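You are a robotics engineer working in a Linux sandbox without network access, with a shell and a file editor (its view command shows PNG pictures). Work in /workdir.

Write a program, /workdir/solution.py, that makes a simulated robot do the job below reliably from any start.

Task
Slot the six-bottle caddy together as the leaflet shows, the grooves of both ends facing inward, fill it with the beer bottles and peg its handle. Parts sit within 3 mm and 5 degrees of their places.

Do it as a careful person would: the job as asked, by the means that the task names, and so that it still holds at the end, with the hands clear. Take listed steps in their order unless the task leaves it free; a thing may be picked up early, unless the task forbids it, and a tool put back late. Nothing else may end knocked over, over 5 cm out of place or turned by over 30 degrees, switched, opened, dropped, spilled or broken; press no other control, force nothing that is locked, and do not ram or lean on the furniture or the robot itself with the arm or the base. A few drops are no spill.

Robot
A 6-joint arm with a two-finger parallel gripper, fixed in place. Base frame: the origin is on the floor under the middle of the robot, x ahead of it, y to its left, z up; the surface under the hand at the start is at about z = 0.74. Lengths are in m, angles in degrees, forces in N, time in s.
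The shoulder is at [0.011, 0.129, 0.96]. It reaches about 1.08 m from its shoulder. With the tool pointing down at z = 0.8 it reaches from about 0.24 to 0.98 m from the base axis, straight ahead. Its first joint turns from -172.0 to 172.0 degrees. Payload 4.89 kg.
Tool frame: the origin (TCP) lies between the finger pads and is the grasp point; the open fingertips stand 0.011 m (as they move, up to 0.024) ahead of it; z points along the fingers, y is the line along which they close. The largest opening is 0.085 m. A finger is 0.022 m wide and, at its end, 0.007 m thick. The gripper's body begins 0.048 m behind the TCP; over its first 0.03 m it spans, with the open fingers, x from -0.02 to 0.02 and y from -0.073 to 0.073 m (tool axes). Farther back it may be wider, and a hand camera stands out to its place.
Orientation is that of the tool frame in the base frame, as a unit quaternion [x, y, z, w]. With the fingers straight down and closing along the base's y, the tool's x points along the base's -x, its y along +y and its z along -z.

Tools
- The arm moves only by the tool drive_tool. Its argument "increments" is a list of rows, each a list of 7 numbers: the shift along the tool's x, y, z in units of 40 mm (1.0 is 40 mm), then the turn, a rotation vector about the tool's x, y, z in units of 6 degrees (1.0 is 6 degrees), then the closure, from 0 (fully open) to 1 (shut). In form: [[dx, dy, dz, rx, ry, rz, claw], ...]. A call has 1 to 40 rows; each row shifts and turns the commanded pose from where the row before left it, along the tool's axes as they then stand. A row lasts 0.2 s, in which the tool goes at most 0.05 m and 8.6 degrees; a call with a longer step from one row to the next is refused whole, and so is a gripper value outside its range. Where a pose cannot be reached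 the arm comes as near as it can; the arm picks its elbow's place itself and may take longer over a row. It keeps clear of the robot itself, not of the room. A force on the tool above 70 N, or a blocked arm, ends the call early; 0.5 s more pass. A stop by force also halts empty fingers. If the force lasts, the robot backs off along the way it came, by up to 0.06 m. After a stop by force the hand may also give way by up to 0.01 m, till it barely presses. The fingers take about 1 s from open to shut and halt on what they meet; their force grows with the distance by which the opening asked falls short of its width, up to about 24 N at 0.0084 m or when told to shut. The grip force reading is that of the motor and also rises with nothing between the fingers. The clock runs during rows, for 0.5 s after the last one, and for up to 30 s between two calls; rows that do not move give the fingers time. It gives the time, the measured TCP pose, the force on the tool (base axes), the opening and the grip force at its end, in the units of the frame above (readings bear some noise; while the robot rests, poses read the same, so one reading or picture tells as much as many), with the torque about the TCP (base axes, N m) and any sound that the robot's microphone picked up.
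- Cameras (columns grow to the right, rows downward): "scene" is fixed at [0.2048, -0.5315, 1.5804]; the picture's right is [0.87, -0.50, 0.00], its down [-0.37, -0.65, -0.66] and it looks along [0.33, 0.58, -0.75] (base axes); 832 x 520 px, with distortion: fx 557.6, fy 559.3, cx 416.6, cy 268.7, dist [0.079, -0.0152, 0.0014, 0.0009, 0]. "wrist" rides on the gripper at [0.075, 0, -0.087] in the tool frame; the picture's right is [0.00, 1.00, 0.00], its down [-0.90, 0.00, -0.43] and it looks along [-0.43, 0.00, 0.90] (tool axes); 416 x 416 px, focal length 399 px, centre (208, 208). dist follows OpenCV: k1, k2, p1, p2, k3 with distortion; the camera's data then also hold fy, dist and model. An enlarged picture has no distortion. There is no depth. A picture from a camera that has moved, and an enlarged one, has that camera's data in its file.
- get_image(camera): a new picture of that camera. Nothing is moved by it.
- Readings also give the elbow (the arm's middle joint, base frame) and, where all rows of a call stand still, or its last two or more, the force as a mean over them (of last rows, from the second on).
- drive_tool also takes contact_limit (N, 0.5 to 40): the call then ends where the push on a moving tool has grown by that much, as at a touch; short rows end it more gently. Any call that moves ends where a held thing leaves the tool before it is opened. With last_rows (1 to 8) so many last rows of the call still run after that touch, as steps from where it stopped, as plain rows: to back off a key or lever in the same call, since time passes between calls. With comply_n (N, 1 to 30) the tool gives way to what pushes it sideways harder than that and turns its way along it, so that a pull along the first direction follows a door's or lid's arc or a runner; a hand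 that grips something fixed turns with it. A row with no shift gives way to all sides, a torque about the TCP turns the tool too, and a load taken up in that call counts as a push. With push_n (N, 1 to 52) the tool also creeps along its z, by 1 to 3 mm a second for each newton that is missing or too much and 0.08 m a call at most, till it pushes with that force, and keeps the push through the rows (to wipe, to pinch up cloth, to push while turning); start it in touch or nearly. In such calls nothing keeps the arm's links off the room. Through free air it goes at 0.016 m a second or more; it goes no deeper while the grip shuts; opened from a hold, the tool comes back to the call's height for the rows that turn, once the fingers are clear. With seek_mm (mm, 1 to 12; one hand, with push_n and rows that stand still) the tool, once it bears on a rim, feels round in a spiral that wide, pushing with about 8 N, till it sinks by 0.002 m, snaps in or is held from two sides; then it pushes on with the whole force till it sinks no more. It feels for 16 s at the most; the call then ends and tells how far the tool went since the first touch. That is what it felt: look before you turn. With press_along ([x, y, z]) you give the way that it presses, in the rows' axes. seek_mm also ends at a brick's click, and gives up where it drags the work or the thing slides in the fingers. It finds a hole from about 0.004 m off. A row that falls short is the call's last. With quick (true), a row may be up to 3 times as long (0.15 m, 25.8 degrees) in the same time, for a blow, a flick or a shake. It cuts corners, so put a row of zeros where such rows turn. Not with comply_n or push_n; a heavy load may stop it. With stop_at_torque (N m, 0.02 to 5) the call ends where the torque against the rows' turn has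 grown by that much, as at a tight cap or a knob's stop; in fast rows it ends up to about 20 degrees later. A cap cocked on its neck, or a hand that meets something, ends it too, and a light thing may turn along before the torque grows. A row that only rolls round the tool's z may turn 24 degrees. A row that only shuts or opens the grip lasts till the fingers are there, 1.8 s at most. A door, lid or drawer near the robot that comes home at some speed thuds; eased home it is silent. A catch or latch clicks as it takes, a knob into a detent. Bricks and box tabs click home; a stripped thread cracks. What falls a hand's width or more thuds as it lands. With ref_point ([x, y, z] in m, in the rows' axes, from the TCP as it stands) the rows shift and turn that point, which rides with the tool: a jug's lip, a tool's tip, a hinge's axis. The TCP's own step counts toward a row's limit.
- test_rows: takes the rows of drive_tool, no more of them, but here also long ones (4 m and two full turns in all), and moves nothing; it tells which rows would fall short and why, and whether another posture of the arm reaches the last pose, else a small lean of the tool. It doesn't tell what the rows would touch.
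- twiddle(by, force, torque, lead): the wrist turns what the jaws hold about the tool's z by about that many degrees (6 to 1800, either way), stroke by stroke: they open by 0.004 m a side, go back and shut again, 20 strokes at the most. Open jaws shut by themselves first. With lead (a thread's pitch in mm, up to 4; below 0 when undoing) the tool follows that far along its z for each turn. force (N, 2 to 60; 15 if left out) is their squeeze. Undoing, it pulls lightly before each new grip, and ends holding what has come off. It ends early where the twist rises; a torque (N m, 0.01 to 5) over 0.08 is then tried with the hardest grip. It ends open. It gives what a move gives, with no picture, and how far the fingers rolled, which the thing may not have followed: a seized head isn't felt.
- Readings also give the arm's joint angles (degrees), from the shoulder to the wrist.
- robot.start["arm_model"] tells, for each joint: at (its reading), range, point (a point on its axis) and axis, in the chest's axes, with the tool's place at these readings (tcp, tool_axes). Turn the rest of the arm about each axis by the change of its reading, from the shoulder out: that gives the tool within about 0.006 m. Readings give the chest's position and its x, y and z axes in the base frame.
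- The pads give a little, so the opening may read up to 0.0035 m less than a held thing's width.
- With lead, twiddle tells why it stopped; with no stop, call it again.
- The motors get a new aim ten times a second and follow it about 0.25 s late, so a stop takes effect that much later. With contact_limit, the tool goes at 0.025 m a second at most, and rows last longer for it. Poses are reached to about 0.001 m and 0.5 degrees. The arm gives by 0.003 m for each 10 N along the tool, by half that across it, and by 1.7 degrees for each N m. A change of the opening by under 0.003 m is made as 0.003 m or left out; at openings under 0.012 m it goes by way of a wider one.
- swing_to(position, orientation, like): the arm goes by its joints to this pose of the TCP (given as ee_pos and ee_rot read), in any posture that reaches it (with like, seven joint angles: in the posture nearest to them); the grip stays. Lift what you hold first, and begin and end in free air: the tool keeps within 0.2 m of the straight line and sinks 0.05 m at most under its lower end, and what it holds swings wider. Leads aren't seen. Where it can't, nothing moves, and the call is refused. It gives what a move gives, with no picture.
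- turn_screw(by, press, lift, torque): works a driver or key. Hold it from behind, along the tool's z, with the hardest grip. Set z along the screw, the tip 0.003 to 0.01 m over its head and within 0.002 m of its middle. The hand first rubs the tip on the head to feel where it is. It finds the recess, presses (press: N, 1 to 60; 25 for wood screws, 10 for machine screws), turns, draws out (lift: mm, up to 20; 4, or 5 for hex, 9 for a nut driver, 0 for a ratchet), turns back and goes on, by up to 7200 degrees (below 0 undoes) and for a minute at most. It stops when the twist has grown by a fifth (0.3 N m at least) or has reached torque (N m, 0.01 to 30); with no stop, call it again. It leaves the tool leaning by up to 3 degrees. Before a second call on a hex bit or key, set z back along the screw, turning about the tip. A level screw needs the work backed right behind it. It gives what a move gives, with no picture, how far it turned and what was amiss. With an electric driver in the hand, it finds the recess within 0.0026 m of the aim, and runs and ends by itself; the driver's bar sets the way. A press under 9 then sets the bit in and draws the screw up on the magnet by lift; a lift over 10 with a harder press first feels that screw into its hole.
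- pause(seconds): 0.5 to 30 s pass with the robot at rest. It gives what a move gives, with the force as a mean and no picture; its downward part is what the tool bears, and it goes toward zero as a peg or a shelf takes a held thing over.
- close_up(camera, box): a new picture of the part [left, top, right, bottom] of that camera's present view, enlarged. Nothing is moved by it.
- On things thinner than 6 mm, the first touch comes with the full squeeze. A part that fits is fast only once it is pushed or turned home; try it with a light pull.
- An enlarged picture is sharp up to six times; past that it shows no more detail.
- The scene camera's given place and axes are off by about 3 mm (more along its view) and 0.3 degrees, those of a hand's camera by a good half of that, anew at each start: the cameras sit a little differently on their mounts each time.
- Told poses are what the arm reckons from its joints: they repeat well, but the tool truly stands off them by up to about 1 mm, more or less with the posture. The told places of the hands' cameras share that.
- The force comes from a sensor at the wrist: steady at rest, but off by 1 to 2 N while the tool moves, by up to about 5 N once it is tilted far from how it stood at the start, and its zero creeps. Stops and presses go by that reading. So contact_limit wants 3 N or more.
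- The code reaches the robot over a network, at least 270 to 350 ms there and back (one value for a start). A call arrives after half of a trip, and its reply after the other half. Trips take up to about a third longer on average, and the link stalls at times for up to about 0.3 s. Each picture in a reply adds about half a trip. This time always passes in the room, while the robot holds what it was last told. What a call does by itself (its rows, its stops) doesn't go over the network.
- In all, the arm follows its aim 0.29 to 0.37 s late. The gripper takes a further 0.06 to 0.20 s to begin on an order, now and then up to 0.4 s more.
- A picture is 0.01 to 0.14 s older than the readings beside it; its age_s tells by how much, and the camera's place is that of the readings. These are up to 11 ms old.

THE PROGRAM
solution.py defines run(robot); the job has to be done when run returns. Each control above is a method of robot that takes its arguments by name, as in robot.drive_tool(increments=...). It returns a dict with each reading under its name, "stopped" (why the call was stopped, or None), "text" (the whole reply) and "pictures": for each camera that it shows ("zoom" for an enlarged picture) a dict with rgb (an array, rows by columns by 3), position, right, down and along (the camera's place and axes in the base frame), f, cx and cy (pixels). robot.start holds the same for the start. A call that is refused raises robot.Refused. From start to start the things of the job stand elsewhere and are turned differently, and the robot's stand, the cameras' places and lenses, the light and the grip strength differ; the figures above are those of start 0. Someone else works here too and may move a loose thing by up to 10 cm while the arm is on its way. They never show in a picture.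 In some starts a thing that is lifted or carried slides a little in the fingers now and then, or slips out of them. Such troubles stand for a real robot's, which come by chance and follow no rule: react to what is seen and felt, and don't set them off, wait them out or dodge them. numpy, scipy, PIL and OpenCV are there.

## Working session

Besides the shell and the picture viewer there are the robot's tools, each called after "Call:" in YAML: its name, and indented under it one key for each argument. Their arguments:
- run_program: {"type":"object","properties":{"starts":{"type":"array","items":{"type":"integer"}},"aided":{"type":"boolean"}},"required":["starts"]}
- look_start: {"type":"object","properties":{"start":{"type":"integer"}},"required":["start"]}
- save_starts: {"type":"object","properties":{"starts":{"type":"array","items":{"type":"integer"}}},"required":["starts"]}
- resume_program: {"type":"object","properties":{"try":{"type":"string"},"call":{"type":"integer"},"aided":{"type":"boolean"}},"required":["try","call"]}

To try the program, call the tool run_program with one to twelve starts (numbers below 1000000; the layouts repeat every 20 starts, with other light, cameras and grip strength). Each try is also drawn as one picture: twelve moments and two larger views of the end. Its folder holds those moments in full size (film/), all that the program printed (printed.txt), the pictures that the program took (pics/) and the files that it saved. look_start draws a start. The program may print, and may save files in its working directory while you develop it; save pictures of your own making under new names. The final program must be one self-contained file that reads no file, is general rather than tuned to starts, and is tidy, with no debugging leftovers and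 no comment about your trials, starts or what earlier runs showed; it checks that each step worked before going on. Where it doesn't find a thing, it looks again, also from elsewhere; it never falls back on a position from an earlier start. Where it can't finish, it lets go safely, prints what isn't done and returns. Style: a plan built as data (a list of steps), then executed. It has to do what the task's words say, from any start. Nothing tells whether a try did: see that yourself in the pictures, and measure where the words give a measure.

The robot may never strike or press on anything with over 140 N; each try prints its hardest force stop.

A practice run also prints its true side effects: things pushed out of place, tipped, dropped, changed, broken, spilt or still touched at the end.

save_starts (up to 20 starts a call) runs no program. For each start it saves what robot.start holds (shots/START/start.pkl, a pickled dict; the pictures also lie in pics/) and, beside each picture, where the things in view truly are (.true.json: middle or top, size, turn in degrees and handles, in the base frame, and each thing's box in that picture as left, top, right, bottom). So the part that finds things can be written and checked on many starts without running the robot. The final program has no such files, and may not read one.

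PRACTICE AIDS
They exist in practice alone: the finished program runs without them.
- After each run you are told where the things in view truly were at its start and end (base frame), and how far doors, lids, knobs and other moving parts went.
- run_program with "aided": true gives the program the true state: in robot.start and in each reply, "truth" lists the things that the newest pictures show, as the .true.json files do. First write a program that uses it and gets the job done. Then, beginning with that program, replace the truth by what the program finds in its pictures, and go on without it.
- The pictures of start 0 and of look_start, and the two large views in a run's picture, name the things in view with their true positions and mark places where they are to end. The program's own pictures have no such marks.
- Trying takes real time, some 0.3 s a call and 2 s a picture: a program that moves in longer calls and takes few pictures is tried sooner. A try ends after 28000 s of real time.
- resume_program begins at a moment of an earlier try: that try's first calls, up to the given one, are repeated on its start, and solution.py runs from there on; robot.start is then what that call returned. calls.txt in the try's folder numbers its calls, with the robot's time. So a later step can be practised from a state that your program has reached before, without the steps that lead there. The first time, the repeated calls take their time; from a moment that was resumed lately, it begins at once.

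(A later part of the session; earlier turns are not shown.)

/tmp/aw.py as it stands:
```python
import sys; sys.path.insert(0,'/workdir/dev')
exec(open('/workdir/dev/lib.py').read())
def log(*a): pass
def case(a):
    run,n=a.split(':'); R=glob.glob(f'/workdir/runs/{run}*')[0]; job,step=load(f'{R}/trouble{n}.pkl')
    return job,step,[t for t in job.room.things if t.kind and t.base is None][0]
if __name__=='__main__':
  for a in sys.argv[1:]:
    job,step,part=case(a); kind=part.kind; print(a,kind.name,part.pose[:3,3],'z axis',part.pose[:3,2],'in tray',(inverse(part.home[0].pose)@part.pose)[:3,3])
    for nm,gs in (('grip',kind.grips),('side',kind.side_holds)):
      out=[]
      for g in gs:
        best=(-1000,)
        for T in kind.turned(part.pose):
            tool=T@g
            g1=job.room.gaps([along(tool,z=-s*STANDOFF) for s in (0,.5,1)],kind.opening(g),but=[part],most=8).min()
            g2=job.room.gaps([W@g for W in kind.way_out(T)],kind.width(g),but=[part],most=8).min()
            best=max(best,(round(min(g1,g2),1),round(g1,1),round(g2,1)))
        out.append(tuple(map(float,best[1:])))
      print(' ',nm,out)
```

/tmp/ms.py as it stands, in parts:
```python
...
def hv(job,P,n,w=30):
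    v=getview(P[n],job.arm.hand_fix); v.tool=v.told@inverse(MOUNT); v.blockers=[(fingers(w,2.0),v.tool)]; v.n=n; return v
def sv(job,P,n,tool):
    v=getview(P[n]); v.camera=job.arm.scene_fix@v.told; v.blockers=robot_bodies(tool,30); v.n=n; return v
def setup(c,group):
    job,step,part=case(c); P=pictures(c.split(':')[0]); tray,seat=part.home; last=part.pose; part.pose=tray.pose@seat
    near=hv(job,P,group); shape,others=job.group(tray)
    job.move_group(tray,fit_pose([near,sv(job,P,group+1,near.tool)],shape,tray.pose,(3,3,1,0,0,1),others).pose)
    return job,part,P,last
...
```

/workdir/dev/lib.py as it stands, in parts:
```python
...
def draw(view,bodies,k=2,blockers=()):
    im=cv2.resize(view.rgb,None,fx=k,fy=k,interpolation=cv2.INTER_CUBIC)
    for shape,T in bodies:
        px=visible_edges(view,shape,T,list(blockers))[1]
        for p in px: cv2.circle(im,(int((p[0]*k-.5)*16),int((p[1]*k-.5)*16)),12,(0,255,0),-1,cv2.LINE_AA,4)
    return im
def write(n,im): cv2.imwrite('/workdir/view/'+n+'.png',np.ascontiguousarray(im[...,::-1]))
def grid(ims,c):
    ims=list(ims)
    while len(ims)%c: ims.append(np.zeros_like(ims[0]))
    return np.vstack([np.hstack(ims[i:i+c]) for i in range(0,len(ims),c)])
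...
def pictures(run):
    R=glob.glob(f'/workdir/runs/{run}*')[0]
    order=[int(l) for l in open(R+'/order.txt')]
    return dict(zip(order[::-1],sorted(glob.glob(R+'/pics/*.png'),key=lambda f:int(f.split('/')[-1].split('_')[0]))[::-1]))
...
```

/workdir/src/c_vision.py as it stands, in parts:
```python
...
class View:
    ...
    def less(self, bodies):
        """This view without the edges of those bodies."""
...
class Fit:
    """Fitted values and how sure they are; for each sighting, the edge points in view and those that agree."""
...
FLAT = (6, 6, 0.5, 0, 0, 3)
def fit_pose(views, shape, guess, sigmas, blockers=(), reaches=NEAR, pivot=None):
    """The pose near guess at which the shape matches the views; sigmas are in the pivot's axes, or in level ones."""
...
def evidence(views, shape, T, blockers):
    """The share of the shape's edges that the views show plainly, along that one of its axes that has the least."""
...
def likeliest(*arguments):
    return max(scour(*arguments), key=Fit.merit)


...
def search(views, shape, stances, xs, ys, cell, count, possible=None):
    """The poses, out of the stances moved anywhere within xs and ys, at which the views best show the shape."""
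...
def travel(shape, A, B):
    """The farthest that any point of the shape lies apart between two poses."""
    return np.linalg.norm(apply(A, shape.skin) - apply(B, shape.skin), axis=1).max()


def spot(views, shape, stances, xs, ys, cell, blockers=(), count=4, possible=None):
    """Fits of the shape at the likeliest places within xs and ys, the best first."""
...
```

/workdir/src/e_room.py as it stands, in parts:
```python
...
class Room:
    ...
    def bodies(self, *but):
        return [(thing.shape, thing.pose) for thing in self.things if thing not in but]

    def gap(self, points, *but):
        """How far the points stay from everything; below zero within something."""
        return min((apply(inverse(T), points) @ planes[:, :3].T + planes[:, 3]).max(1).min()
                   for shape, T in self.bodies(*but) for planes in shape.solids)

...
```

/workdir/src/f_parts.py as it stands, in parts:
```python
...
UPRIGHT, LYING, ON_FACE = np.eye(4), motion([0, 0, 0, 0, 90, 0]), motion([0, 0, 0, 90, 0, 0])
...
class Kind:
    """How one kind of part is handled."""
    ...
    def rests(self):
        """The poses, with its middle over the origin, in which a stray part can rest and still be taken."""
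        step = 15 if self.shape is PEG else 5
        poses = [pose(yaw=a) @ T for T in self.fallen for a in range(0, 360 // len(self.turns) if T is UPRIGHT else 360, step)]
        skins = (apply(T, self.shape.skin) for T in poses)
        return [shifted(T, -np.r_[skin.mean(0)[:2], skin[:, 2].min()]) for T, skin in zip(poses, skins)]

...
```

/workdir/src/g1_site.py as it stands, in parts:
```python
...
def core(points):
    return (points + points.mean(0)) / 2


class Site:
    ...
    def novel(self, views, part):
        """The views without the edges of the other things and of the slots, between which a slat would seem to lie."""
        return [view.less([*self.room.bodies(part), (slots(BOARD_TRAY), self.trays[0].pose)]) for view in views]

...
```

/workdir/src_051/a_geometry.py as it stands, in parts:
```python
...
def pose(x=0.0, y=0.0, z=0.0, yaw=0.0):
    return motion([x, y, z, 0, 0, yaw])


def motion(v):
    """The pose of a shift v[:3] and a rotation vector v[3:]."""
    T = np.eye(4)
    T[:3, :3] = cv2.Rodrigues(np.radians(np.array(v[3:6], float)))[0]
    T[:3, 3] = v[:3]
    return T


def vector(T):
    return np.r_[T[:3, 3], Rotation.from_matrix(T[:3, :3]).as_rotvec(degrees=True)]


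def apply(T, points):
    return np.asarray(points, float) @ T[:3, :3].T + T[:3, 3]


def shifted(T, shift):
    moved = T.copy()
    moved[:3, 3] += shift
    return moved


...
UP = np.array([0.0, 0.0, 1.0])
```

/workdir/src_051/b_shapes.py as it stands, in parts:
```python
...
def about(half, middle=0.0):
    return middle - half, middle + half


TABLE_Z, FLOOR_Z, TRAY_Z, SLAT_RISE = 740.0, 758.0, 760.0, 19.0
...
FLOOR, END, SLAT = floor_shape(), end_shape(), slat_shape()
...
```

View /workdir/view/p.png

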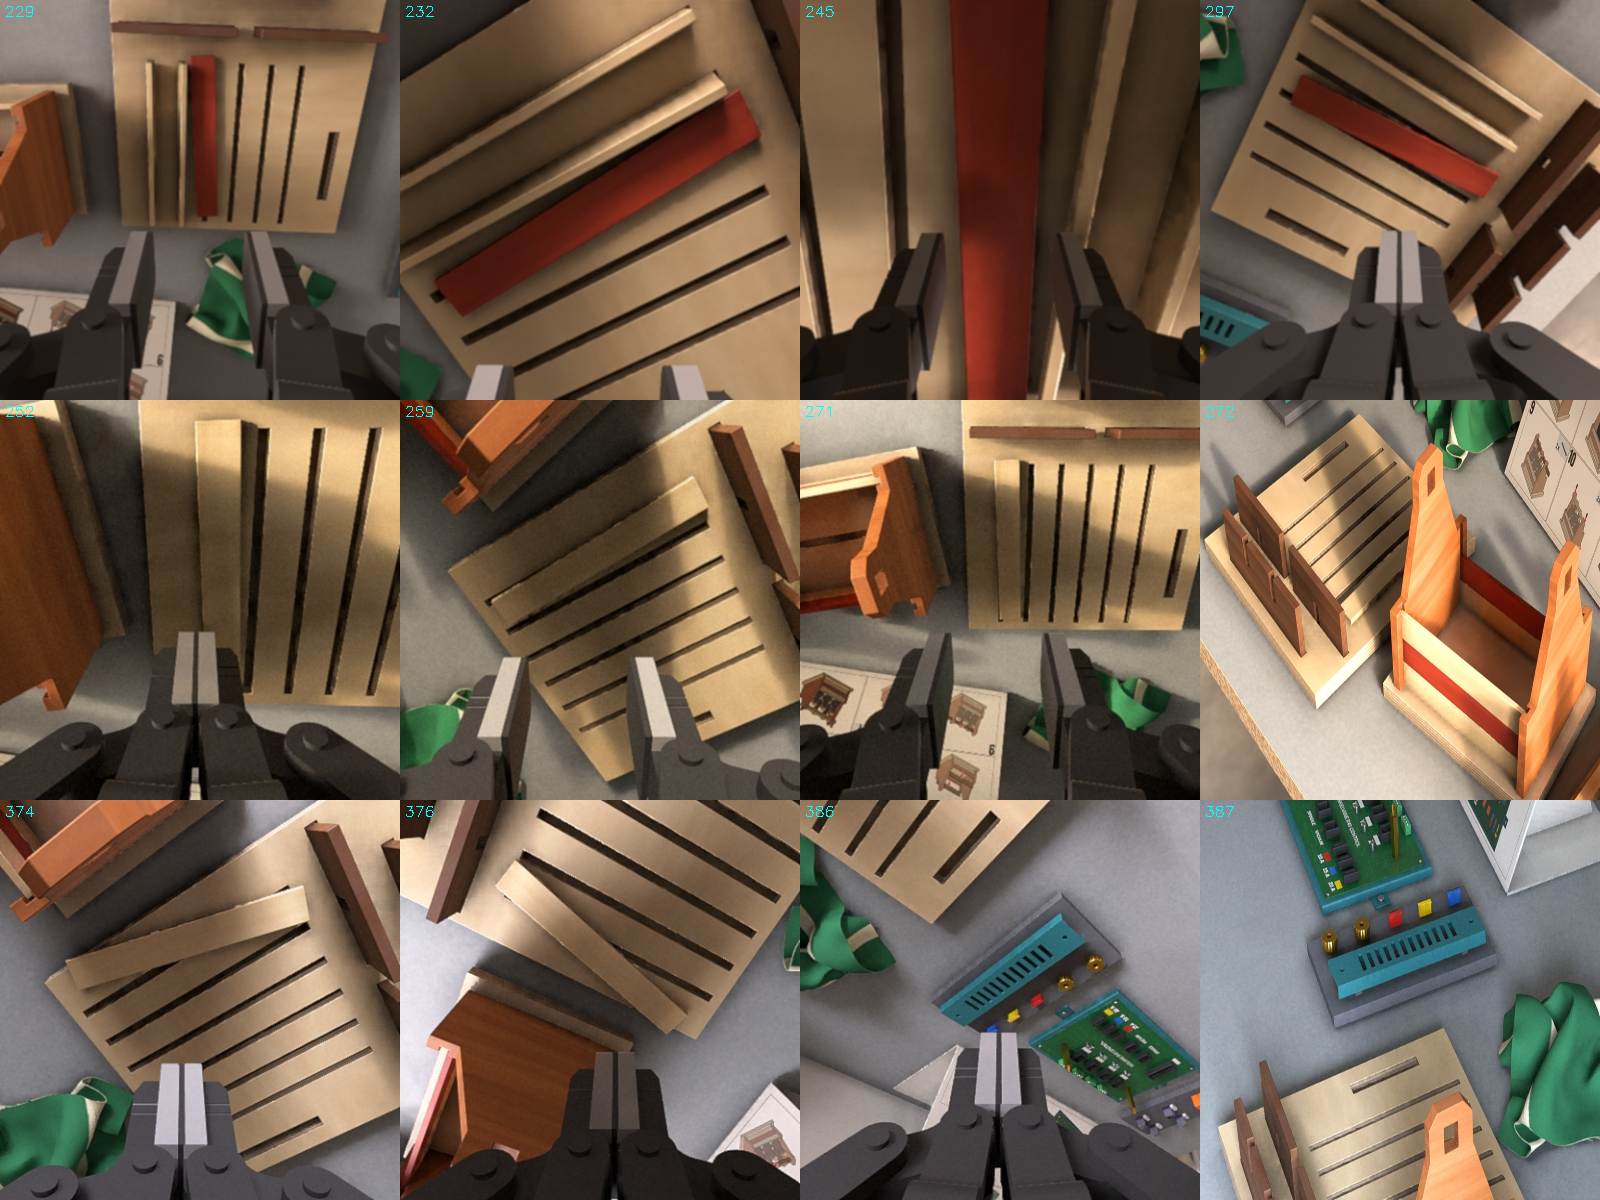

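```bash
cd /workdir; cat /tmp/ms.py; cat /tmp/ms3.py; ls runs/052_start152 | grep -v match | head -40; cat runs/052_start152/printed.txt | tail -20 | cut -c1-300
```

```text
import sys; sys.argv=['x']; exec(open('/tmp/aw.py').read().split("if __name__")[0])
def hv(job,P,n,w=30):
    v=getview(P[n],job.arm.hand_fix); v.tool=v.told@inverse(MOUNT); v.blockers=[(fingers(w,2.0),v.tool)]; v.n=n; return v
def sv(job,P,n,tool):
    v=getview(P[n]); v.camera=job.arm.scene_fix@v.told; v.blockers=robot_bodies(tool,30); v.n=n; return v
def setup(c,group):
    job,step,part=case(c); P=pictures(c.split(':')[0]); tray,seat=part.home; last=part.pose; part.pose=tray.pose@seat
    near=hv(job,P,group); shape,others=job.group(tray)
    job.move_group(tray,fit_pose([near,sv(job,P,group+1,near.tool)],shape,tray.pose,(3,3,1,0,0,1),others).pose)
    return job,part,P,last
if __name__=='__main__':
    job,part,P,last=setup('051_start147:291',296)
    near=hv(job,P,311); far=sv(job,P,312,near.tool); t=time.time()
    vs=[v.less(job.room.bodies(part)) for v in (near,far,hv(job,P,299),hv(job,P,301))]; print(time.time()-t)
    write('p',grid([cv2.resize((v.rgb*(0.4+0.6*v.unexplained[...,None])+(1-v.unexplained[...,None])*[0,0,120]).astype('u1'),(600,600)) for v in vs],2))
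exec(open('/tmp/ms.py').read().split("if __name__=='__main__':\n    job")[0])
def log(*a): print(*a)
RANGES=[((4, 4, 0, 0, 0, 8), FLAT),((4, 4, 8, 8, 8, 4), ASKEW)]
def trial(c,group,pairs,exs):
    job,part,P,last=setup(c,group); print(c)
    for n,(x,y) in pairs:
        near=hv(job,P,n); far=sv(job,P,n+1,near.tool); job.arm.look=lambda:near; job.arm.look_from_afar=lambda p:far
        found=job.strays(part,x,y)
    for ns,T in exs:
        job.all_round=lambda *a:[hv(job,P,n) for n in ns]; T=found[0] if T is None else motion(T)
        print('->',job.examine(part,[T],*RANGES,stray=True)[0])
trial('051_start147:291',296,[(338,(560,250)),(323,(690,520)),(311,(675,418)),(314,(675,417))],[((299,301,303),None),((317,319,321),[661.98,550.27,763.2,5.34,124.77,124.77]),((326,328,330),[695.6,519.09,763.1,89.94,-3.73,-3.73]),((341,343,345),[560.13,195.84,788.3,0,0,80.76])])
trial('051_start151:326',331,[(340,(600,260))],[((343,345,347),None)])
calls.txt
film
film.png
fits.pkl
log.txt
order.txt
pics
printed.txt
solution.py
state0.pkl
state1.pkl
state2.pkl
state3.pkl
state4.pkl
state5.pkl
state6.pkl
state7.pkl
state8.pkl
trouble174.pkl
trouble251.pkl
truth.pkl
6 174 the red slat slipped out of the fingers
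8 251 the maple slat slipped out of the fingers
gave up 8 the maple slat was not found where it can be taken
```

```bash
cd /workdir; export OMP_NUM_THREADS=1; cat > /tmp/ms4.py <<'E'
exec(open('/tmp/ms.py').read().split("if __name__=='__main__':\n    job")[0])
def log(*a): print(*a)
ims=[]
for c,g,n,(x,y),ex,yaws in (('052_start152:251',256,271,(708,247),(259,261,263),range(-10,11,2)),('052_start157:272',277,292,(645,383),(280,282,284),range(-16,17,2))):
    job,part,P,last=setup(c,g); near=hv(job,P,n); far=sv(job,P,n+1,near.tool)
    others=job.room.bodies(part,*job.trays)
    close=[hv(job,P,k) for k in ex]
    fits=[likeliest(close,SLAT,pose(x,y,763.2,a)@ON_FACE@pose(z=14),(4,4,0,0,0,4),FLAT,others) for a in yaws]; fit=max(fits,key=Fit.merit); T=fit.pose
    print(c,vector(T),fit.agreed/fit.shown,evidence(close,SLAT,T,others),evidence(job.novel(close,part),SLAT,T,others))
    vs=job.novel([near,far],part)
    print(' ev',[round(evidence(v,SLAT,T,others),2) for v in (vs,vs[:1],vs[1:],[near,far])], fit_pose(vs,SLAT,T,FLAT,others).agreed)
    stances=[shifted(S,UP*(z+job.rise)) for S in part.kind.rests() for z in (TABLE_Z,TRAY_Z)]
    t=time.time(); ps=search(vs,SLAT,stances,about(150,x),about(150,y),3,60); print(time.time()-t,[(k,round(travel(SLAT,T,p))) for k,p in enumerate(ps) if np.linalg.norm(apply(p,SLAT.skin).mean(0)-apply(T,SLAT.skin).mean(0))<12])
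    print([apply(p,SLAT.skin).mean(0).round().tolist() for p in ps[:16]])
    for v in vs:
        im=(v.rgb*(0.4+0.6*v.unexplained[...,None])+(1-v.unexplained[...,None])*[0,0,120]).astype('u1'); w=copy(v); w.rgb=im
        ims.append(cv2.resize(draw(w,[(SLAT,T)],2,others),(700,700)))
write('p',grid(ims,2))
E
python3 /tmp/ms4.py
```

```text
052_start152:251 [709.21 233.36 763.33  89.99   1.64   1.64] [0.76 0.58 0.74] 0.9122807017543859 0.9240524085129008
 ev [np.float64(0.59), np.float64(0.44), np.float64(0.75), np.float64(0.66)] [44. 26.]
1.0521905422210693 []
[[600.0, 310.0, 755.0], [597.0, 346.0, 755.0], [597.0, 322.0, 755.0], [603.0, 340.0, 755.0], [603.0, 358.0, 755.0], [609.0, 367.0, 755.0], [606.0, 355.0, 775.0], [603.0, 304.0, 755.0], [597.0, 337.0, 775.0], [597.0, 286.0, 755.0], [597.0, 322.0, 775.0], [606.0, 358.0, 755.0], [597.0, 298.0, 775.0], [630.0, 214.0, 755.0], [603.0, 328.0, 775.0], [612.0, 172.0, 755.0]]
052_start157:272 [642.45 368.88 763.42  89.57 -10.33 -10.33] [0.8  0.78 0.82] 0.8995160320348907 0.9148952928307938
 ev [np.float64(0.94), np.float64(0.88), np.float64(0.89), np.float64(0.94)] [59. 22.]
1.0781519412994385 []
[[537.0, 521.0, 755.0], [534.0, 509.0, 775.0], [540.0, 509.0, 775.0], [540.0, 524.0, 755.0], [534.0, 500.0, 775.0], [540.0, 488.0, 755.0], [534.0, 473.0, 775.0], [531.0, 530.0, 763.0], [528.0, 530.0, 763.0], [537.0, 533.0, 755.0], [534.0, 512.0, 775.0], [543.0, 524.0, 755.0], [537.0, 524.0, 775.0], [531.0, 494.0, 763.0], [540.0, 491.0, 775.0], [522.0, 512.0, 763.0]]
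```

View /workdir/view/p.png

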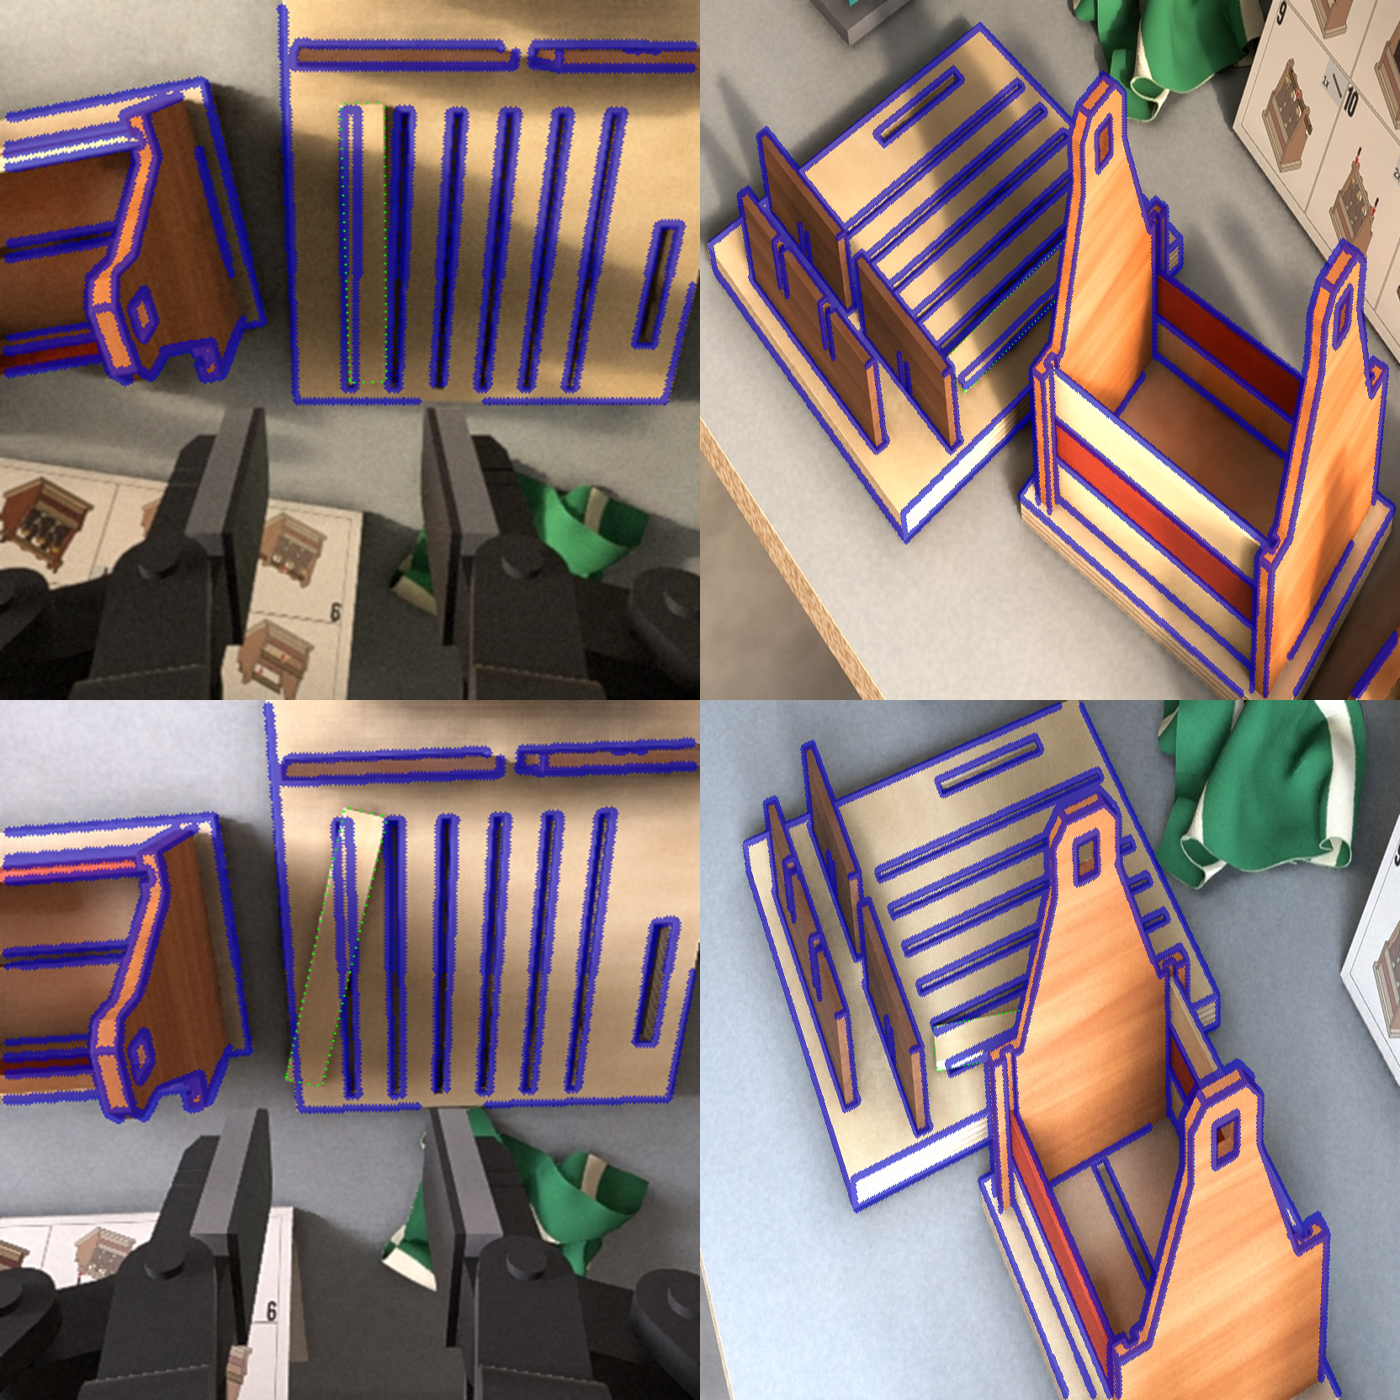

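```bash
cd /workdir; for d in runs/05[12]*; do awk -v d=${d#runs/} '/^TROUBLE.*slipped/{print "== " d, $2, $3,$4,$5; p=1; n=0} /^STEP/{p=0} p&&/^  (strays|confirm|choose)|^TROUBLE/{ if(n++<9 && n>1) print}' $d/log.txt | cut -c1-118; done | grep -v "^  confirm.* 0\.[0-5][0-9]$" | sed 's/array//g' | head -150
```

```text
== 051_start139 510 Missing('the bottle slipped
  confirm [519, 521, 523] [ 504.   -175.56  922.23    0.01    0.27    9.63] [0.89 0.92 0.93] 0.90
  choose [ 504.   -175.56  922.23] grip [0] roll 13
== 051_start143 440 Missing('the bottle slipped
  confirm [449, 451, 453] [ 724.77 -195.01  922.05   -0.25    0.09    0.24] [0.83 0.93 0.84] 0.89
  choose [ 724.77 -195.01  922.05] grip [0] roll 2
== 051_start147 194 Missing('the red slat
  confirm [202, 204, 206] [689.38 551.87 780.91   1.46   1.09  -4.58] [0.76 0.62 0.95] 0.90
  choose [689.38 551.87 780.91] grip [0] roll 37
== 051_start147 270 Missing('the maple slat
  confirm [278, 280, 282] [674.88 417.84 780.37  -6.58   0.86  -4.97] [0.93 0.82 0.93] 0.84
  choose [674.88 417.84 780.37] grip [0] roll 32
== 051_start147 291 Missing('the maple slat
  strays [311, 312] (([695., 520., 763.]), 0.45) (([681., 552., 763.]), 0.44) (([682., 519., 788.]), 0.
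  strays [314, 315] (([659., 554., 763.]), 0.57) (([694., 514., 763.]), 0.44) (([679., 482., 763.]), 0.
  strays [323, 324] (([696., 520., 763.]), 0.6) (([695., 519., 763.]), 0.58) (([697., 547., 763.]), 0.5
== 051_start149 270 Missing('the maple slat
  confirm [278, 280, 282] [765.95 388.1  780.1   -0.2   -0.08  -0.08] [0.97 0.89 0.93] 0.92
  choose [765.95 388.1  780.1 ] grip [0] roll 20
== 051_start151 326 Missing('the short divider
  strays [340, 341] (([573., 268., 765.]), 0.5) (([729., 239., 820.]), 0.49) (([632., 268., 765.]), 0.4
  confirm [343, 345, 347] [571.92 266.71 764.82  69.61 -68.77 -68.77] [0.94 0.91 0.84] 0.68
  confirm [343, 345, 347] [572.11 266.68 765.01  70.06 -67.63 -70.06] [0.96 0.97 0.77] 0.80
TROUBLE 347 Awkward('no way to bring the short divider to its place')
  choose [572.11 266.68 765.01] grip [2] roll 104
  choose [ 593.14 -286.53  926.61] grip [0] roll -91
== 052_start134 173 Missing('the red slat
  strays [193, 194] (([684., 394., 788.]), 0.9) (([684., 394., 788.]), 0.89) (([663., 393., 788.]), 0.7
  confirm [196, 198, 200] [684.09 394.58 788.63   0.     0.     2.84] [0.95 0.75 0.96] 0.98
  choose [684.09 394.58 788.63] grip [0] roll 20
== 052_start134 209 Missing('the red slat
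  strays [229, 230] (([680., 414., 763.]), 0.94) (([680., 414., 763.]), 0.94) (([680., 386., 763.]), 0.
  confirm [232, 234, 236] [680.62 386.05 763.64  89.98   2.     2.  ] [0.87 0.95 0.85] 0.92
TROUBLE 236 Awkward('no way to bring the red slat to its place')
  choose [680.62 386.05 763.64] grip [7] roll -160
TROUBLE 244 Missing('the fingers met something at the red slat')
  confirm [254, 256, 258] [680.66 386.19 764.74  86.96   2.1    1.93] [0.89 0.97 0.86] 0.94
== 052_start152 174 Missing('the red slat
  confirm [182, 184, 186] [711.04 305.59 785.41   0.21   2.15   0.25] [0.9  0.85 0.9 ] 0.86
  choose [711.04 305.59 785.41] grip [0] roll 14
== 052_start152 251 Missing('the maple slat
  strays [271, 272] (([600., 330., 788.]), 0.61) (([602., 328., 788.]), 0.37) (([627., 212., 788.]), 0.
  strays [280, 281] (([599., 341., 788.]), 0.58) (([595., 321., 788.]), 0.5) (([681., 362., 788.]), 0.4
== 052_start153 178 Missing('the red slat
  strays [198, 199] (([613., 414., 764.]), 0.92) (([606., 387., 764.]), 0.92) (([606., 361., 764.]), 0.
  confirm [201, 203, 205] [606.47 386.54 763.99  89.51 -10.96 -10.96] [0.98 0.98 0.89] 0.97
TROUBLE 205 Awkward('no way to bring the red slat to its place')
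  choose [606.47 386.54 763.99] grip [6] roll 39
TROUBLE 213 Missing('the fingers met something at the red slat')
  confirm [222, 224, 226] [606.38 386.62 764.99  86.77 -10.54 -11.24] [0.98 0.96 0.92] 0.95
== 052_start153 309 Missing('the maple slat
  strays [329, 330] (([603., 338., 764.]), 0.77) (([592., 312., 764.]), 0.77) (([604., 227., 769.]), 0.
  confirm [332, 334, 336] [602.74 338.08 764.04  22.14 115.39 115.39] [0.66 0.65 0.98] 0.88
TROUBLE 336 Awkward('no way to bring the maple slat to its place')
  choose [602.74 338.08 764.04] grip [0] roll -139
  choose [ 534.65 -206.89  925.51] grip [3] roll -90
== 052_start154 186 Missing('the red slat
  confirm [194, 196, 198] [692.62 397.33 779.96  -1.84  -5.28   0.88] [0.9  0.59 0.87] 0.65
  strays [206, 207] (([693., 394., 788.]), 0.85) (([688., 364., 763.]), 0.59) (([684., 348., 788.]), 0.
  confirm [209, 211, 213] [692.65 394.99 788.59   0.     0.     2.36] [0.91 0.97 0.95] 0.98
  choose [692.65 394.99 788.59] grip [0] roll -161
== 052_start154 274 Missing('the maple slat
  confirm [288, 290, 292] [685.26 335.2  780.48   0.64   0.18  -1.2 ] [0.77 0.79 0.73] 0.85
  choose [685.26 335.2  780.48] grip [0] roll 19
== 052_start154 303 Missing('the maple slat
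  strays [323, 324] (([682., 323., 788.]), 0.63) (([685., 323., 788.]), 0.63) (([665., 324., 788.]), 0.
  choose [685.79 331.95 779.39] grip [0] roll 20
== 052_start155 188 Missing('the red slat
  confirm [196, 198, 200] [751.17 343.81 788.53   1.07   0.09 -11.68] [0.94 0.94 0.97] 0.95
  choose [751.17 343.81 788.53] grip [0] roll 29
== 052_start155 281 Missing('the maple slat
  confirm [289, 291, 293] [735.31 281.79 779.39   6.33   3.8  -13.21] [0.62 0.48 0.91] 0.62
  strays [301, 302] (([734., 328., 763.]), 0.69) (([728., 301., 763.]), 0.67) (([699., 245., 788.]), 0.
  choose [735.31 281.79 779.39] grip [0] roll 24
TROUBLE 314 Missing('the fingers missed the maple slat')
== 052_start156 269 Missing('the red slat
  strays [289, 290] (([704., 444., 789.]), 0.61) (([703., 444., 789.]), 0.6) (([682., 433., 789.]), 0.5
  confirm [292, 294, 296] [701.62 444.6  788.8    0.     0.   176.41] [0.93 0.97 0.95] 0.98
  choose [701.62 444.6  788.8 ] grip [0] roll 29
== 052_start156 369 Missing('the maple slat
  strays [389, 390] (([687., 342., 764.]), 0.82) (([690., 370., 764.]), 0.73) (([619., 236., 789.]), 0.
  confirm [392, 394, 396] [690.68 371.05 763.98   4.99 124.94 124.94] [0.77 0.57 0.88] 0.83
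TROUBLE 396 Awkward('no way to bring the maple slat to its place')
  confirm [410, 412, 414] [693.74 390.54 765.63   5.8  118.07 130.47] [0.94 0.71 0.89] 0.96
TROUBLE 414 Awkward('no way to bring the maple slat to its place')
  choose [693.74 390.54 765.63] grip [6] roll -156
== 052_start157 188 Missing('the red slat
  confirm [196, 198, 200] [653.41 461.48 780.83  -0.49  -0.43   1.94] [0.93 0.69 0.85] 0.85
  choose [653.41 461.48 780.83] grip [0] roll 27
== 052_start157 272 Missing('the maple slat
  strays [292, 293] (([536., 502., 789.]), 0.59) (([535., 476., 789.]), 0.53) (([537., 504., 789.]), 0.
TROUBLE 305 Awkward('no way to bring the maple slat to its place')
== 052_start158 179 Missing('the red slat
  strays [199, 200] (([723., 350., 763.]), 0.65) (([720., 378., 763.]), 0.65) (([720., 378., 763.]), 0.
  confirm [202, 204, 206] [723.07 350.6  763.25  89.87   5.59   5.59] [0.95 0.93 0.95] 0.98
TROUBLE 206 Awkward('no way to bring the red slat to its place')
  choose [723.07 350.6  763.25] grip [0] roll 12
  choose [ 627.37 -278.12  924.36] grip [3] roll -90
== 052_start158 296 Missing('the maple slat
  strays [316, 317] (([724., 265., 763.]), 0.73) (([727., 293., 763.]), 0.73) (([727., 295., 763.]), 0.
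  confirm [319, 321, 323] [723.51 265.46 763.61  89.92  -4.47  -4.47] [0.97 0.68 0.96] 0.89
TROUBLE 323 Awkward('no way to bring the maple slat to its place')
  choose [723.51 265.46 763.61] grip [0] roll 18
  choose [ 626.39 -279.09  923.58] grip [3] roll -90
== 052_start159 174 Missing('the red slat
  strays [194, 195] (([655., 395., 789.]), 0.86) (([655., 395., 789.]), 0.86) (([659., 370., 764.]), 0.
  confirm [197, 199, 201] [654.27 395.8  788.9    0.     0.     3.93] [0.92 0.6  0.92] 0.95
  choose [654.27 395.8  788.9 ] grip [0] roll -162
== 052_start159 210 Missing('the red slat
  strays [231, 232] (([670., 398., 764.]), 0.83) (([669., 426., 764.]), 0.83) (([660., 369., 764.]), 0.
  confirm [234, 236, 238] [670.2  397.51 763.8   89.99   1.15   1.15] [0.98 0.97 0.97] 0.95
TROUBLE 238 Awkward('no way to bring the red slat to its place')
  choose [670.2  397.51 763.8 ] grip [0] roll 22
  choose [ 675.28 -217.45  925.1 ] grip [3] roll -90
== 052_start159 323 Missing('the maple slat
  strays [343, 344] (([659., 317., 764.]), 0.86) (([661., 345., 764.]), 0.86) (([661., 345., 764.]), 0.
  confirm [346, 348, 350] [659.25 317.3  763.86  89.98  -2.32  -2.32] [0.97 0.51 0.97] 0.86
TROUBLE 350 Awkward('no way to bring the maple slat to its place')
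  choose [659.25 317.3  763.86] grip [0] roll 21
== 052_start159 364 Missing('the maple slat
  strays [385, 386] (([569., 179., 789.]), 0.65) (([665., 344., 764.]), 0.55) (([665., 344., 764.]), 0.
  confirm [394, 396, 398] [664.82 316.47 764.05  89.99   1.67   1.67] [0.67 0.67 0.71] 0.76
TROUBLE 398 Awkward('no way to bring the maple slat to its place')
  choose [664.82 316.47 764.05] grip [0] roll 15
== 052_start160 194 Missing('the red slat
  strays [214, 215] (([609., 341., 763.]), 0.83) (([610., 369., 763.]), 0.82) (([609., 341., 763.]), 0.
  confirm [217, 219, 221] [609.83 341.11 762.97  89.99  -1.77  -1.77] [0.98 0.96 0.95] 0.97
TROUBLE 221 Awkward('no way to bring the red slat to its place')
  choose [609.83 341.11 762.97] grip [2] roll 24
  choose [ 635.3  -255.72  925.  ] grip [3] roll -90
== 052_start160 302 Missing('the maple slat
  strays [322, 323] (([616., 275., 763.]), 0.95) (([612., 303., 763.]), 0.95) (([615., 277., 763.]), 0.
  confirm [325, 327, 329] [615.53 275.24 763.73  89.89   5.3    5.3 ] [0.95 0.58 0.98] 0.85
TROUBLE 329 Awkward('no way to bring the maple slat to its place')
  choose [615.53 275.24 763.73] grip [0] roll 8
  choose [ 633.85 -256.66  925.27] grip [3] roll -90
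== 052_start161 187 Missing('the red slat
  strays [207, 208] (([762., 422., 763.]), 0.93) (([763., 417., 788.]), 0.4) (([766., 415., 763.]), 0.3
  confirm [210, 212, 214] [762.5  427.26 763.24  89.97  -2.54  -2.54] [0.66 0.94 0.75] 0.76
TROUBLE 214 Awkward('no way to bring the red slat to its place')
  confirm [227, 229, 231] [762.97 447.72 764.    87.66  -4.04  -4.51] [0.95 0.98 0.94] 0.97
TROUBLE 231 Awkward('no way to bring the red slat to its place')
  choose [762.97 447.72 764.  ] grip [6] roll 30
== 052_start161 316 Missing('the maple slat
  strays [336, 337] (([747., 400., 788.]), 0.44) (([756., 399., 788.]), 0.35) (([754., 368., 763.]), 0.
  strays [339, 340] (([758., 396., 763.]), 0.62) (([755., 368., 763.]), 0.61) (([751., 400., 788.]), 0.
  confirm [342, 344, 346] [758.35 396.15 763.55   6.45 124.22 124.22] [0.8  0.68 0.92] 0.87
TROUBLE 346 Awkward('no way to bring the maple slat to its place')
  choose [758.35 396.15 763.55] grip [0] roll -155
  choose [ 685.52 -157.98  924.15] grip [3] roll -89
```

```bash
cd /workdir; export OMP_NUM_THREADS=1; cat > /tmp/ms5.py <<'E'
import sys as _s; ARG=_s.argv[1:]
exec(open('/tmp/ms.py').read().split("if __name__=='__main__':\n    job")[0])
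def log(*a): pass
CASES=[('051_start147:291',[661.98,550.27,763.2,5.34,124.77,124.77]),('052_start152:251',[709.21,233.36,763.33,89.99,1.64,1.64]),('052_start153:309',[602.74,338.08,764.04,22.14,115.39,115.39]),
('052_start155:281',[728,301,763.3,89.5,-10.5,-10.5]),('052_start156:369',[690.68,371.05,763.98,4.99,124.94,124.94]),('052_start157:272',[642.45,368.88,763.42,89.57,-10.33,-10.33]),('052_start158:296',[723.51,265.46,763.61,89.92,-4.47,-4.47]),
('052_start159:323',[659.25,317.3,763.86,89.98,-2.32,-2.32]),('052_start159:364',[664.82,316.47,764.05,89.99,1.67,1.67]),('052_start160:302',[615.53,275.24,763.73,89.89,5.3,5.3]),('052_start161:316',[758.35,396.15,763.55,6.45,124.22,124.22]),
('052_start161:187',[762.5,427.26,763.24,89.97,-2.54,-2.54]),('051_start151:326',[571.92,266.71,764.82,69.61,-68.77,-68.77]),('052_start156:269',[701.62,444.6,788.8,0,0,176.41])]
import re
def prep(c):
    run,n=c.split(':'); txt=open(glob.glob(f'/workdir/runs/{run}*')[0]+'/log.txt').read(); txt=txt[txt.index(f'TROUBLE {n} '):]
    g=int(re.search(r'fit \[(\d+), \d+\]',txt)[1]); ex=[int(a) for a in re.search(r'confirm \[([\d, ]+)\]',txt)[1].split(',')]; s=int(re.search(r'strays \[(\d+)',txt)[1])
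    job,part,P,last=setup(c,g); near=hv(job,P,s); far=sv(job,P,s+1,near.tool); gv=hv(job,P,g)
    return job,part,near,far,[hv(job,P,k) for k in ex],gv,(last if part.base is None and job.room.gap(apply(last,part.shape.skin),part)<1e9 else part.pose)[:2,3]
def cands(job,part,x,y,sv_,fv,count):
    others=job.room.bodies(part,*job.trays)
    stances = [shifted(T, UP * (z + job.rise)) for T in part.kind.rests() for z in (TABLE_Z,TRAY_Z)]
    def possible(T):
        points = apply(T, part.shape.skin); middle = points.mean(0, keepdims=True)
        in_caddy = np.all(np.abs(apply(inverse(job.floor.pose), middle)[0, :2]) < (123, 85))
        return job.room.gap(points, part) < 4.5 and job.room.gap(core(points), part) > 0 and not in_caddy
    fits=spot(sv_,part.shape,stances,about(150,x),about(150,y),3,others,count,possible)
    return [(evidence(fv,part.shape,f.pose,others),f.pose) for f in fits]
if __name__=='__main__':
  for c,T in CASES[int(ARG[0])::2]:
    job,part,near,far,close,gv,(x,y)=prep(c); T=motion(T); mid=apply(T,part.shape.skin).mean(0); out=[]
    near,far,gv,*close=job.novel([near,far,gv,*close],part)
    for nm,s,f,k in (('V0',[near,far],[near,far],10),('near',[near],[near,far],10),('near20',[near],[near,far],20),('close',close,close,10),('n+c',[near,close[1]],[near,close[1]],10),('n+2c',[near,*close[:2]],[near,*close[:2]],10)):
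        try: r=sorted(cands(job,part,x,y,s,f,k),key=first,reverse=True)
        except Exception as e: out.append(nm+' err'); continue
        ok=[np.linalg.norm(apply(p,part.shape.skin).mean(0)-mid)<6 for e,p in r]
        out.append(f"{nm} "+(f"#{ok.index(True)} {r[ok.index(True)][0]:.2f}" if any(ok) else '--  --')+f"/{max([e for (e,p),o in zip(r,ok) if not o]+[0]):.2f}")
    print(c[4:],' | '.join(out),flush=True)
E
(python3 /tmp/ms5.py 0 > /tmp/a.txt 2>&1 & python3 /tmp/ms5.py 1 > /tmp/b.txt 2>&1; wait); cat /tmp/a.txt /tmp/b.txt
```

```text
start147:291 V0 --  --/0.94 | near --  --/0.94 | near20 --  --/0.94 | close --  --/0.94 | n+c --  --/0.95 | n+2c --  --/0.94
start153:309 V0 #0 0.77/0.53 | near #0 0.77/0.26 | near20 #0 0.77/0.26 | close #0 0.96/0.34 | n+c #0 0.94/0.45 | n+2c #0 0.96/0.54
start156:369 V0 #0 0.88/0.66 | near #0 0.84/0.24 | near20 #0 0.84/0.66 | close #0 0.86/0.52 | n+c #0 0.69/0.51 | n+2c #0 0.81/0.51
start158:296 V0 #0 0.79/0.49 | near #0 0.79/0.51 | near20 #0 0.79/0.51 | close #0 0.97/0.43 | n+c #0 0.94/0.54 | n+2c #0 0.96/0.27
start159:364 V0 #1 0.53/0.65 | near #0 0.40/0.15 | near20 #1 0.40/0.40 | close #0 0.76/0.34 | n+c #0 0.81/0.58 | n+2c #0 0.73/0.38
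start161:316 V0 #2 0.31/0.44 | near #0 0.62/0.44 | near20 #0 0.62/0.44 | close #0 0.97/0.42 | n+c #0 0.95/0.59 | n+2c #0 0.97/0.47
start151:326 V0 #0 0.50/0.48 | near #0 0.52/0.07 | near20 #0 0.52/0.42 | close #0 0.91/0.60 | n+c #0 0.97/0.62 | n+2c #0 0.89/0.61
start152:251 V0 --  --/0.62 | near --  --/0.39 | near20 --  --/0.42 | close --  --/0.47 | n+c --  --/0.53 | n+2c --  --/0.50
start155:281 V0 #0 0.71/0.47 | near --  --/0.18 | near20 --  --/0.36 | close --  --/0.97 | n+c --  --/0.96 | n+2c --  --/0.50
start157:272 V0 --  --/0.58 | near --  --/0.52 | near20 #0 0.93/0.52 | close #0 0.79/0.57 | n+c #0 0.90/0.58 | n+2c #0 0.84/0.50
start159:323 V0 #0 0.90/0.44 | near #0 0.90/0.44 | near20 #0 0.90/0.50 | close #0 0.96/0.19 | n+c #0 0.92/0.44 | n+2c #0 0.95/0.32
start160:302 V0 --  --/0.77 | near --  --/0.67 | near20 --  --/0.67 | close --  --/0.48 | n+c --  --/0.52 | n+2c --  --/0.52
start161:187 V0 #0 0.83/0.75 | near --  --/0.45 | near20 #0 0.75/0.45 | close #0 0.93/0.73 | n+c #0 0.92/0.46 | n+2c #0 0.87/0.53
start156:269 V0 #0 0.64/0.58 | near #0 0.63/0.51 | near20 #0 0.63/0.51 | close #0 0.96/0.65 | n+c #0 0.88/0.61 | n+2c #0 0.94/0.47
```

```bash
cd /workdir; export OMP_NUM_THREADS=1; cat > /tmp/ms6.py <<'E'
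exec(open('/tmp/ms5.py').read().split("if __name__=='__main__':\n  for c,T")[0])
for c,T in CASES[int(ARG[0])::2]:
    job,part,near,far,close0,gv,(x,y)=prep(c); T=motion(T); mid=apply(T,part.shape.skin).mean(0); out=[]
    x,y=(part.home[0].pose@part.home[1])[:2,3]
    close=job.novel(close0,part); nos=[v.less(job.room.bodies(part)) for v in close0]
    for nm,s,f,k in (('close',close,close,10),('close20',close,close,20),('noslot',nos,close,10),('noslot20',nos,close,20),('raw',close0,close,20)):
        r=sorted(cands(job,part,x,y,s,f,k),key=first,reverse=True)
        ok=[np.linalg.norm(apply(p,part.shape.skin).mean(0)-mid)<6 for e,p in r]
        out.append(f"{nm} "+(f"#{ok.index(True)} {r[ok.index(True)][0]:.2f}" if any(ok) else '--  --')+f"/{max([e for (e,p),o in zip(r,ok) if not o]+[0]):.2f}")
        if nm=='close20' and not any(ok): out.append(str(vector(r[0][1]).round()))
    print(c[4:],' | '.join(out),flush=True)
E
(python3 /tmp/ms6.py 0 > /tmp/a.txt 2>&1 & python3 /tmp/ms6.py 1 > /tmp/b.txt 2>&1; wait); cat /tmp/a.txt /tmp/b.txt
```

```text
start147:291 close --  --/0.94 | close20 --  --/0.94 | [662. 421. 763.   5. 125. 125.] | noslot --  --/0.94 | noslot20 --  --/0.94 | raw --  --/0.94
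start153:309 close #0 0.96/0.38 | close20 #0 0.96/0.42 | noslot #0 0.96/0.20 | noslot20 #0 0.96/0.30 | raw #0 0.96/0.30
start156:369 close #0 0.86/0.55 | close20 #0 0.86/0.55 | noslot --  --/0.27 | noslot20 #0 0.86/0.49 | raw #0 0.86/0.30
start158:296 close #0 0.97/0.30 | close20 #0 0.97/0.34 | noslot #0 0.97/0.25 | noslot20 #0 0.97/0.25 | raw #0 0.97/0.25
start159:364 close #0 0.76/0.38 | close20 #0 0.76/0.38 | noslot #0 0.77/0.42 | noslot20 #0 0.77/0.42 | raw #0 0.77/0.42
start161:316 close #0 0.97/0.42 | close20 #0 0.97/0.42 | noslot #0 0.97/0.29 | noslot20 #0 0.97/0.34 | raw #0 0.97/0.40
start151:326 close #0 0.90/0.52 | close20 #0 0.90/0.55 | noslot #1 0.52/0.58 | noslot20 #1 0.52/0.58 | raw #0 0.74/0.58
start152:251 close --  --/0.46 | close20 --  --/0.46 | [599. 304. 788.   0.   0.  82.] | noslot --  --/0.49 | noslot20 --  --/0.49 | raw --  --/0.56
start155:281 close --  --/0.97 | close20 --  --/0.97 | [726. 292. 763.  90. -10. -10.] | noslot --  --/0.97 | noslot20 --  --/0.97 | raw --  --/0.97
start157:272 close #0 0.80/0.63 | close20 #0 0.80/0.63 | noslot #0 0.79/0.40 | noslot20 #0 0.79/0.59 | raw #0 0.79/0.63
start159:323 close #0 0.96/0.41 | close20 #0 0.96/0.48 | noslot #0 0.96/0.30 | noslot20 #0 0.96/0.35 | raw #0 0.96/0.39
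start160:302 close --  --/0.48 | close20 --  --/0.73 | [595. 162. 768.   0.   0.  27.] | noslot --  --/0.42 | noslot20 --  --/0.42 | raw --  --/0.70
start161:187 close #0 0.93/0.53 | close20 #0 0.93/0.53 | noslot #0 0.92/0.31 | noslot20 #0 0.93/0.50 | raw #0 0.93/0.50
start156:269 close #0 0.96/0.55 | close20 #0 0.96/0.55 | noslot #0 0.93/0.49 | noslot20 #0 0.93/0.62 | raw #0 0.96/0.67
```

```bash
cd /workdir; export OMP_NUM_THREADS=1; cat > /tmp/ms7.py <<'E'
exec(open('/tmp/ms5.py').read().split("if __name__=='__main__':\n  for c,T")[0])
CASES[0]=(CASES[0][0],[662,421,763.2,5.34,124.77,124.77]); CASES[3]=(CASES[3][0],[726,292,763,90,-10,-10])
def rests(self):
    poses = [pose(yaw=a) @ T for T in self.fallen for a in np.arange(0, 360 // len(self.turns) if T is UPRIGHT else 360, STEP)]
    skins = (apply(T, self.shape.skin) for T in poses)
    return [shifted(T, -np.r_[skin.mean(0)[:2], skin[:, 2].min()]) for T, skin in zip(poses, skins)]
Kind.rests=rests
for c,T in CASES[int(ARG[0])::2]:
    job,part,near,far,close0,gv,(x,y)=prep(c); T=motion(T); mid=apply(T,part.shape.skin).mean(0); out=[]
    x,y=(part.home[0].pose@part.home[1])[:2,3]
    close=job.novel(close0,part); near,far=job.novel([near,far],part)
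    for nm,s,f,k,STEP in (('V0',[near,far],[near,far],10,2),('close3',close,close,10,3),('close2',close,close,10,2),('n+2c',[near,*close[:2]],[near,*close[:2]],10,2)):
        t=time.time(); r=sorted(cands(job,part,x,y,s,f,k),key=first,reverse=True)
        ok=[np.linalg.norm(apply(p,part.shape.skin).mean(0)-mid)<6 for e,p in r]
        out.append(f"{nm} "+(f"#{ok.index(True)} {r[ok.index(True)][0]:.2f}" if any(ok) else '--  --')+f"/{max([e for (e,p),o in zip(r,ok) if not o]+[0]):.2f}")
    print(c[4:],' | '.join(out),'%.0fs'%(time.time()-t),flush=True)
E
(python3 /tmp/ms7.py 0 > /tmp/a.txt 2>&1 & python3 /tmp/ms7.py 1 > /tmp/b.txt 2>&1; wait); cat /tmp/a.txt /tmp/b.txt
```

```text
start147:291 V0 #0 0.94/0.48 | close3 #0 0.61/0.43 | close2 #0 0.61/0.43 | n+2c #0 0.95/0.58 5s
start153:309 V0 #0 0.77/0.42 | close3 #0 0.96/0.39 | close2 #0 0.96/0.39 | n+2c #0 0.96/0.56 6s
start156:369 V0 #0 0.75/0.46 | close3 #0 0.86/0.56 | close2 #0 0.88/0.56 | n+2c #0 0.81/0.55 5s
start158:296 V0 #0 0.79/0.52 | close3 #0 0.97/0.16 | close2 #0 0.97/0.16 | n+2c #0 0.96/0.37 5s
start159:364 V0 #0 0.89/0.62 | close3 #0 0.76/0.38 | close2 #0 0.76/0.38 | n+2c #0 0.74/0.37 5s
start161:316 V0 #0 0.63/0.44 | close3 #0 0.97/0.42 | close2 #0 0.97/0.42 | n+2c #0 0.97/0.36 5s
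start151:326 V0 #0 0.63/0.57 | close3 #0 0.90/0.52 | close2 #0 0.90/0.52 | n+2c #0 0.89/0.60 8s
start152:251 V0 --  --/0.60 | close3 --  --/0.48 | close2 --  --/0.48 | n+2c --  --/0.49 6s
start155:281 V0 --  --/0.68 | close3 #0 0.97/0.49 | close2 #0 0.97/0.37 | n+2c #0 0.97/0.40 5s
start157:272 V0 --  --/0.57 | close3 #0 0.79/0.56 | close2 #0 0.79/0.54 | n+2c #0 0.84/0.57 5s
start159:323 V0 #0 0.90/0.43 | close3 #0 0.96/0.34 | close2 #0 0.96/0.34 | n+2c #0 0.95/0.31 5s
start160:302 V0 --  --/0.43 | close3 --  --/0.52 | close2 --  --/0.51 | n+2c --  --/0.53 6s
start161:187 V0 #0 0.80/0.73 | close3 #0 0.93/0.51 | close2 #0 0.93/0.47 | n+2c #0 0.86/0.67 5s
start156:269 V0 #1 0.62/0.63 | close3 #0 0.96/0.64 | close2 #0 0.96/0.64 | n+2c #0 0.95/0.57 5s
```

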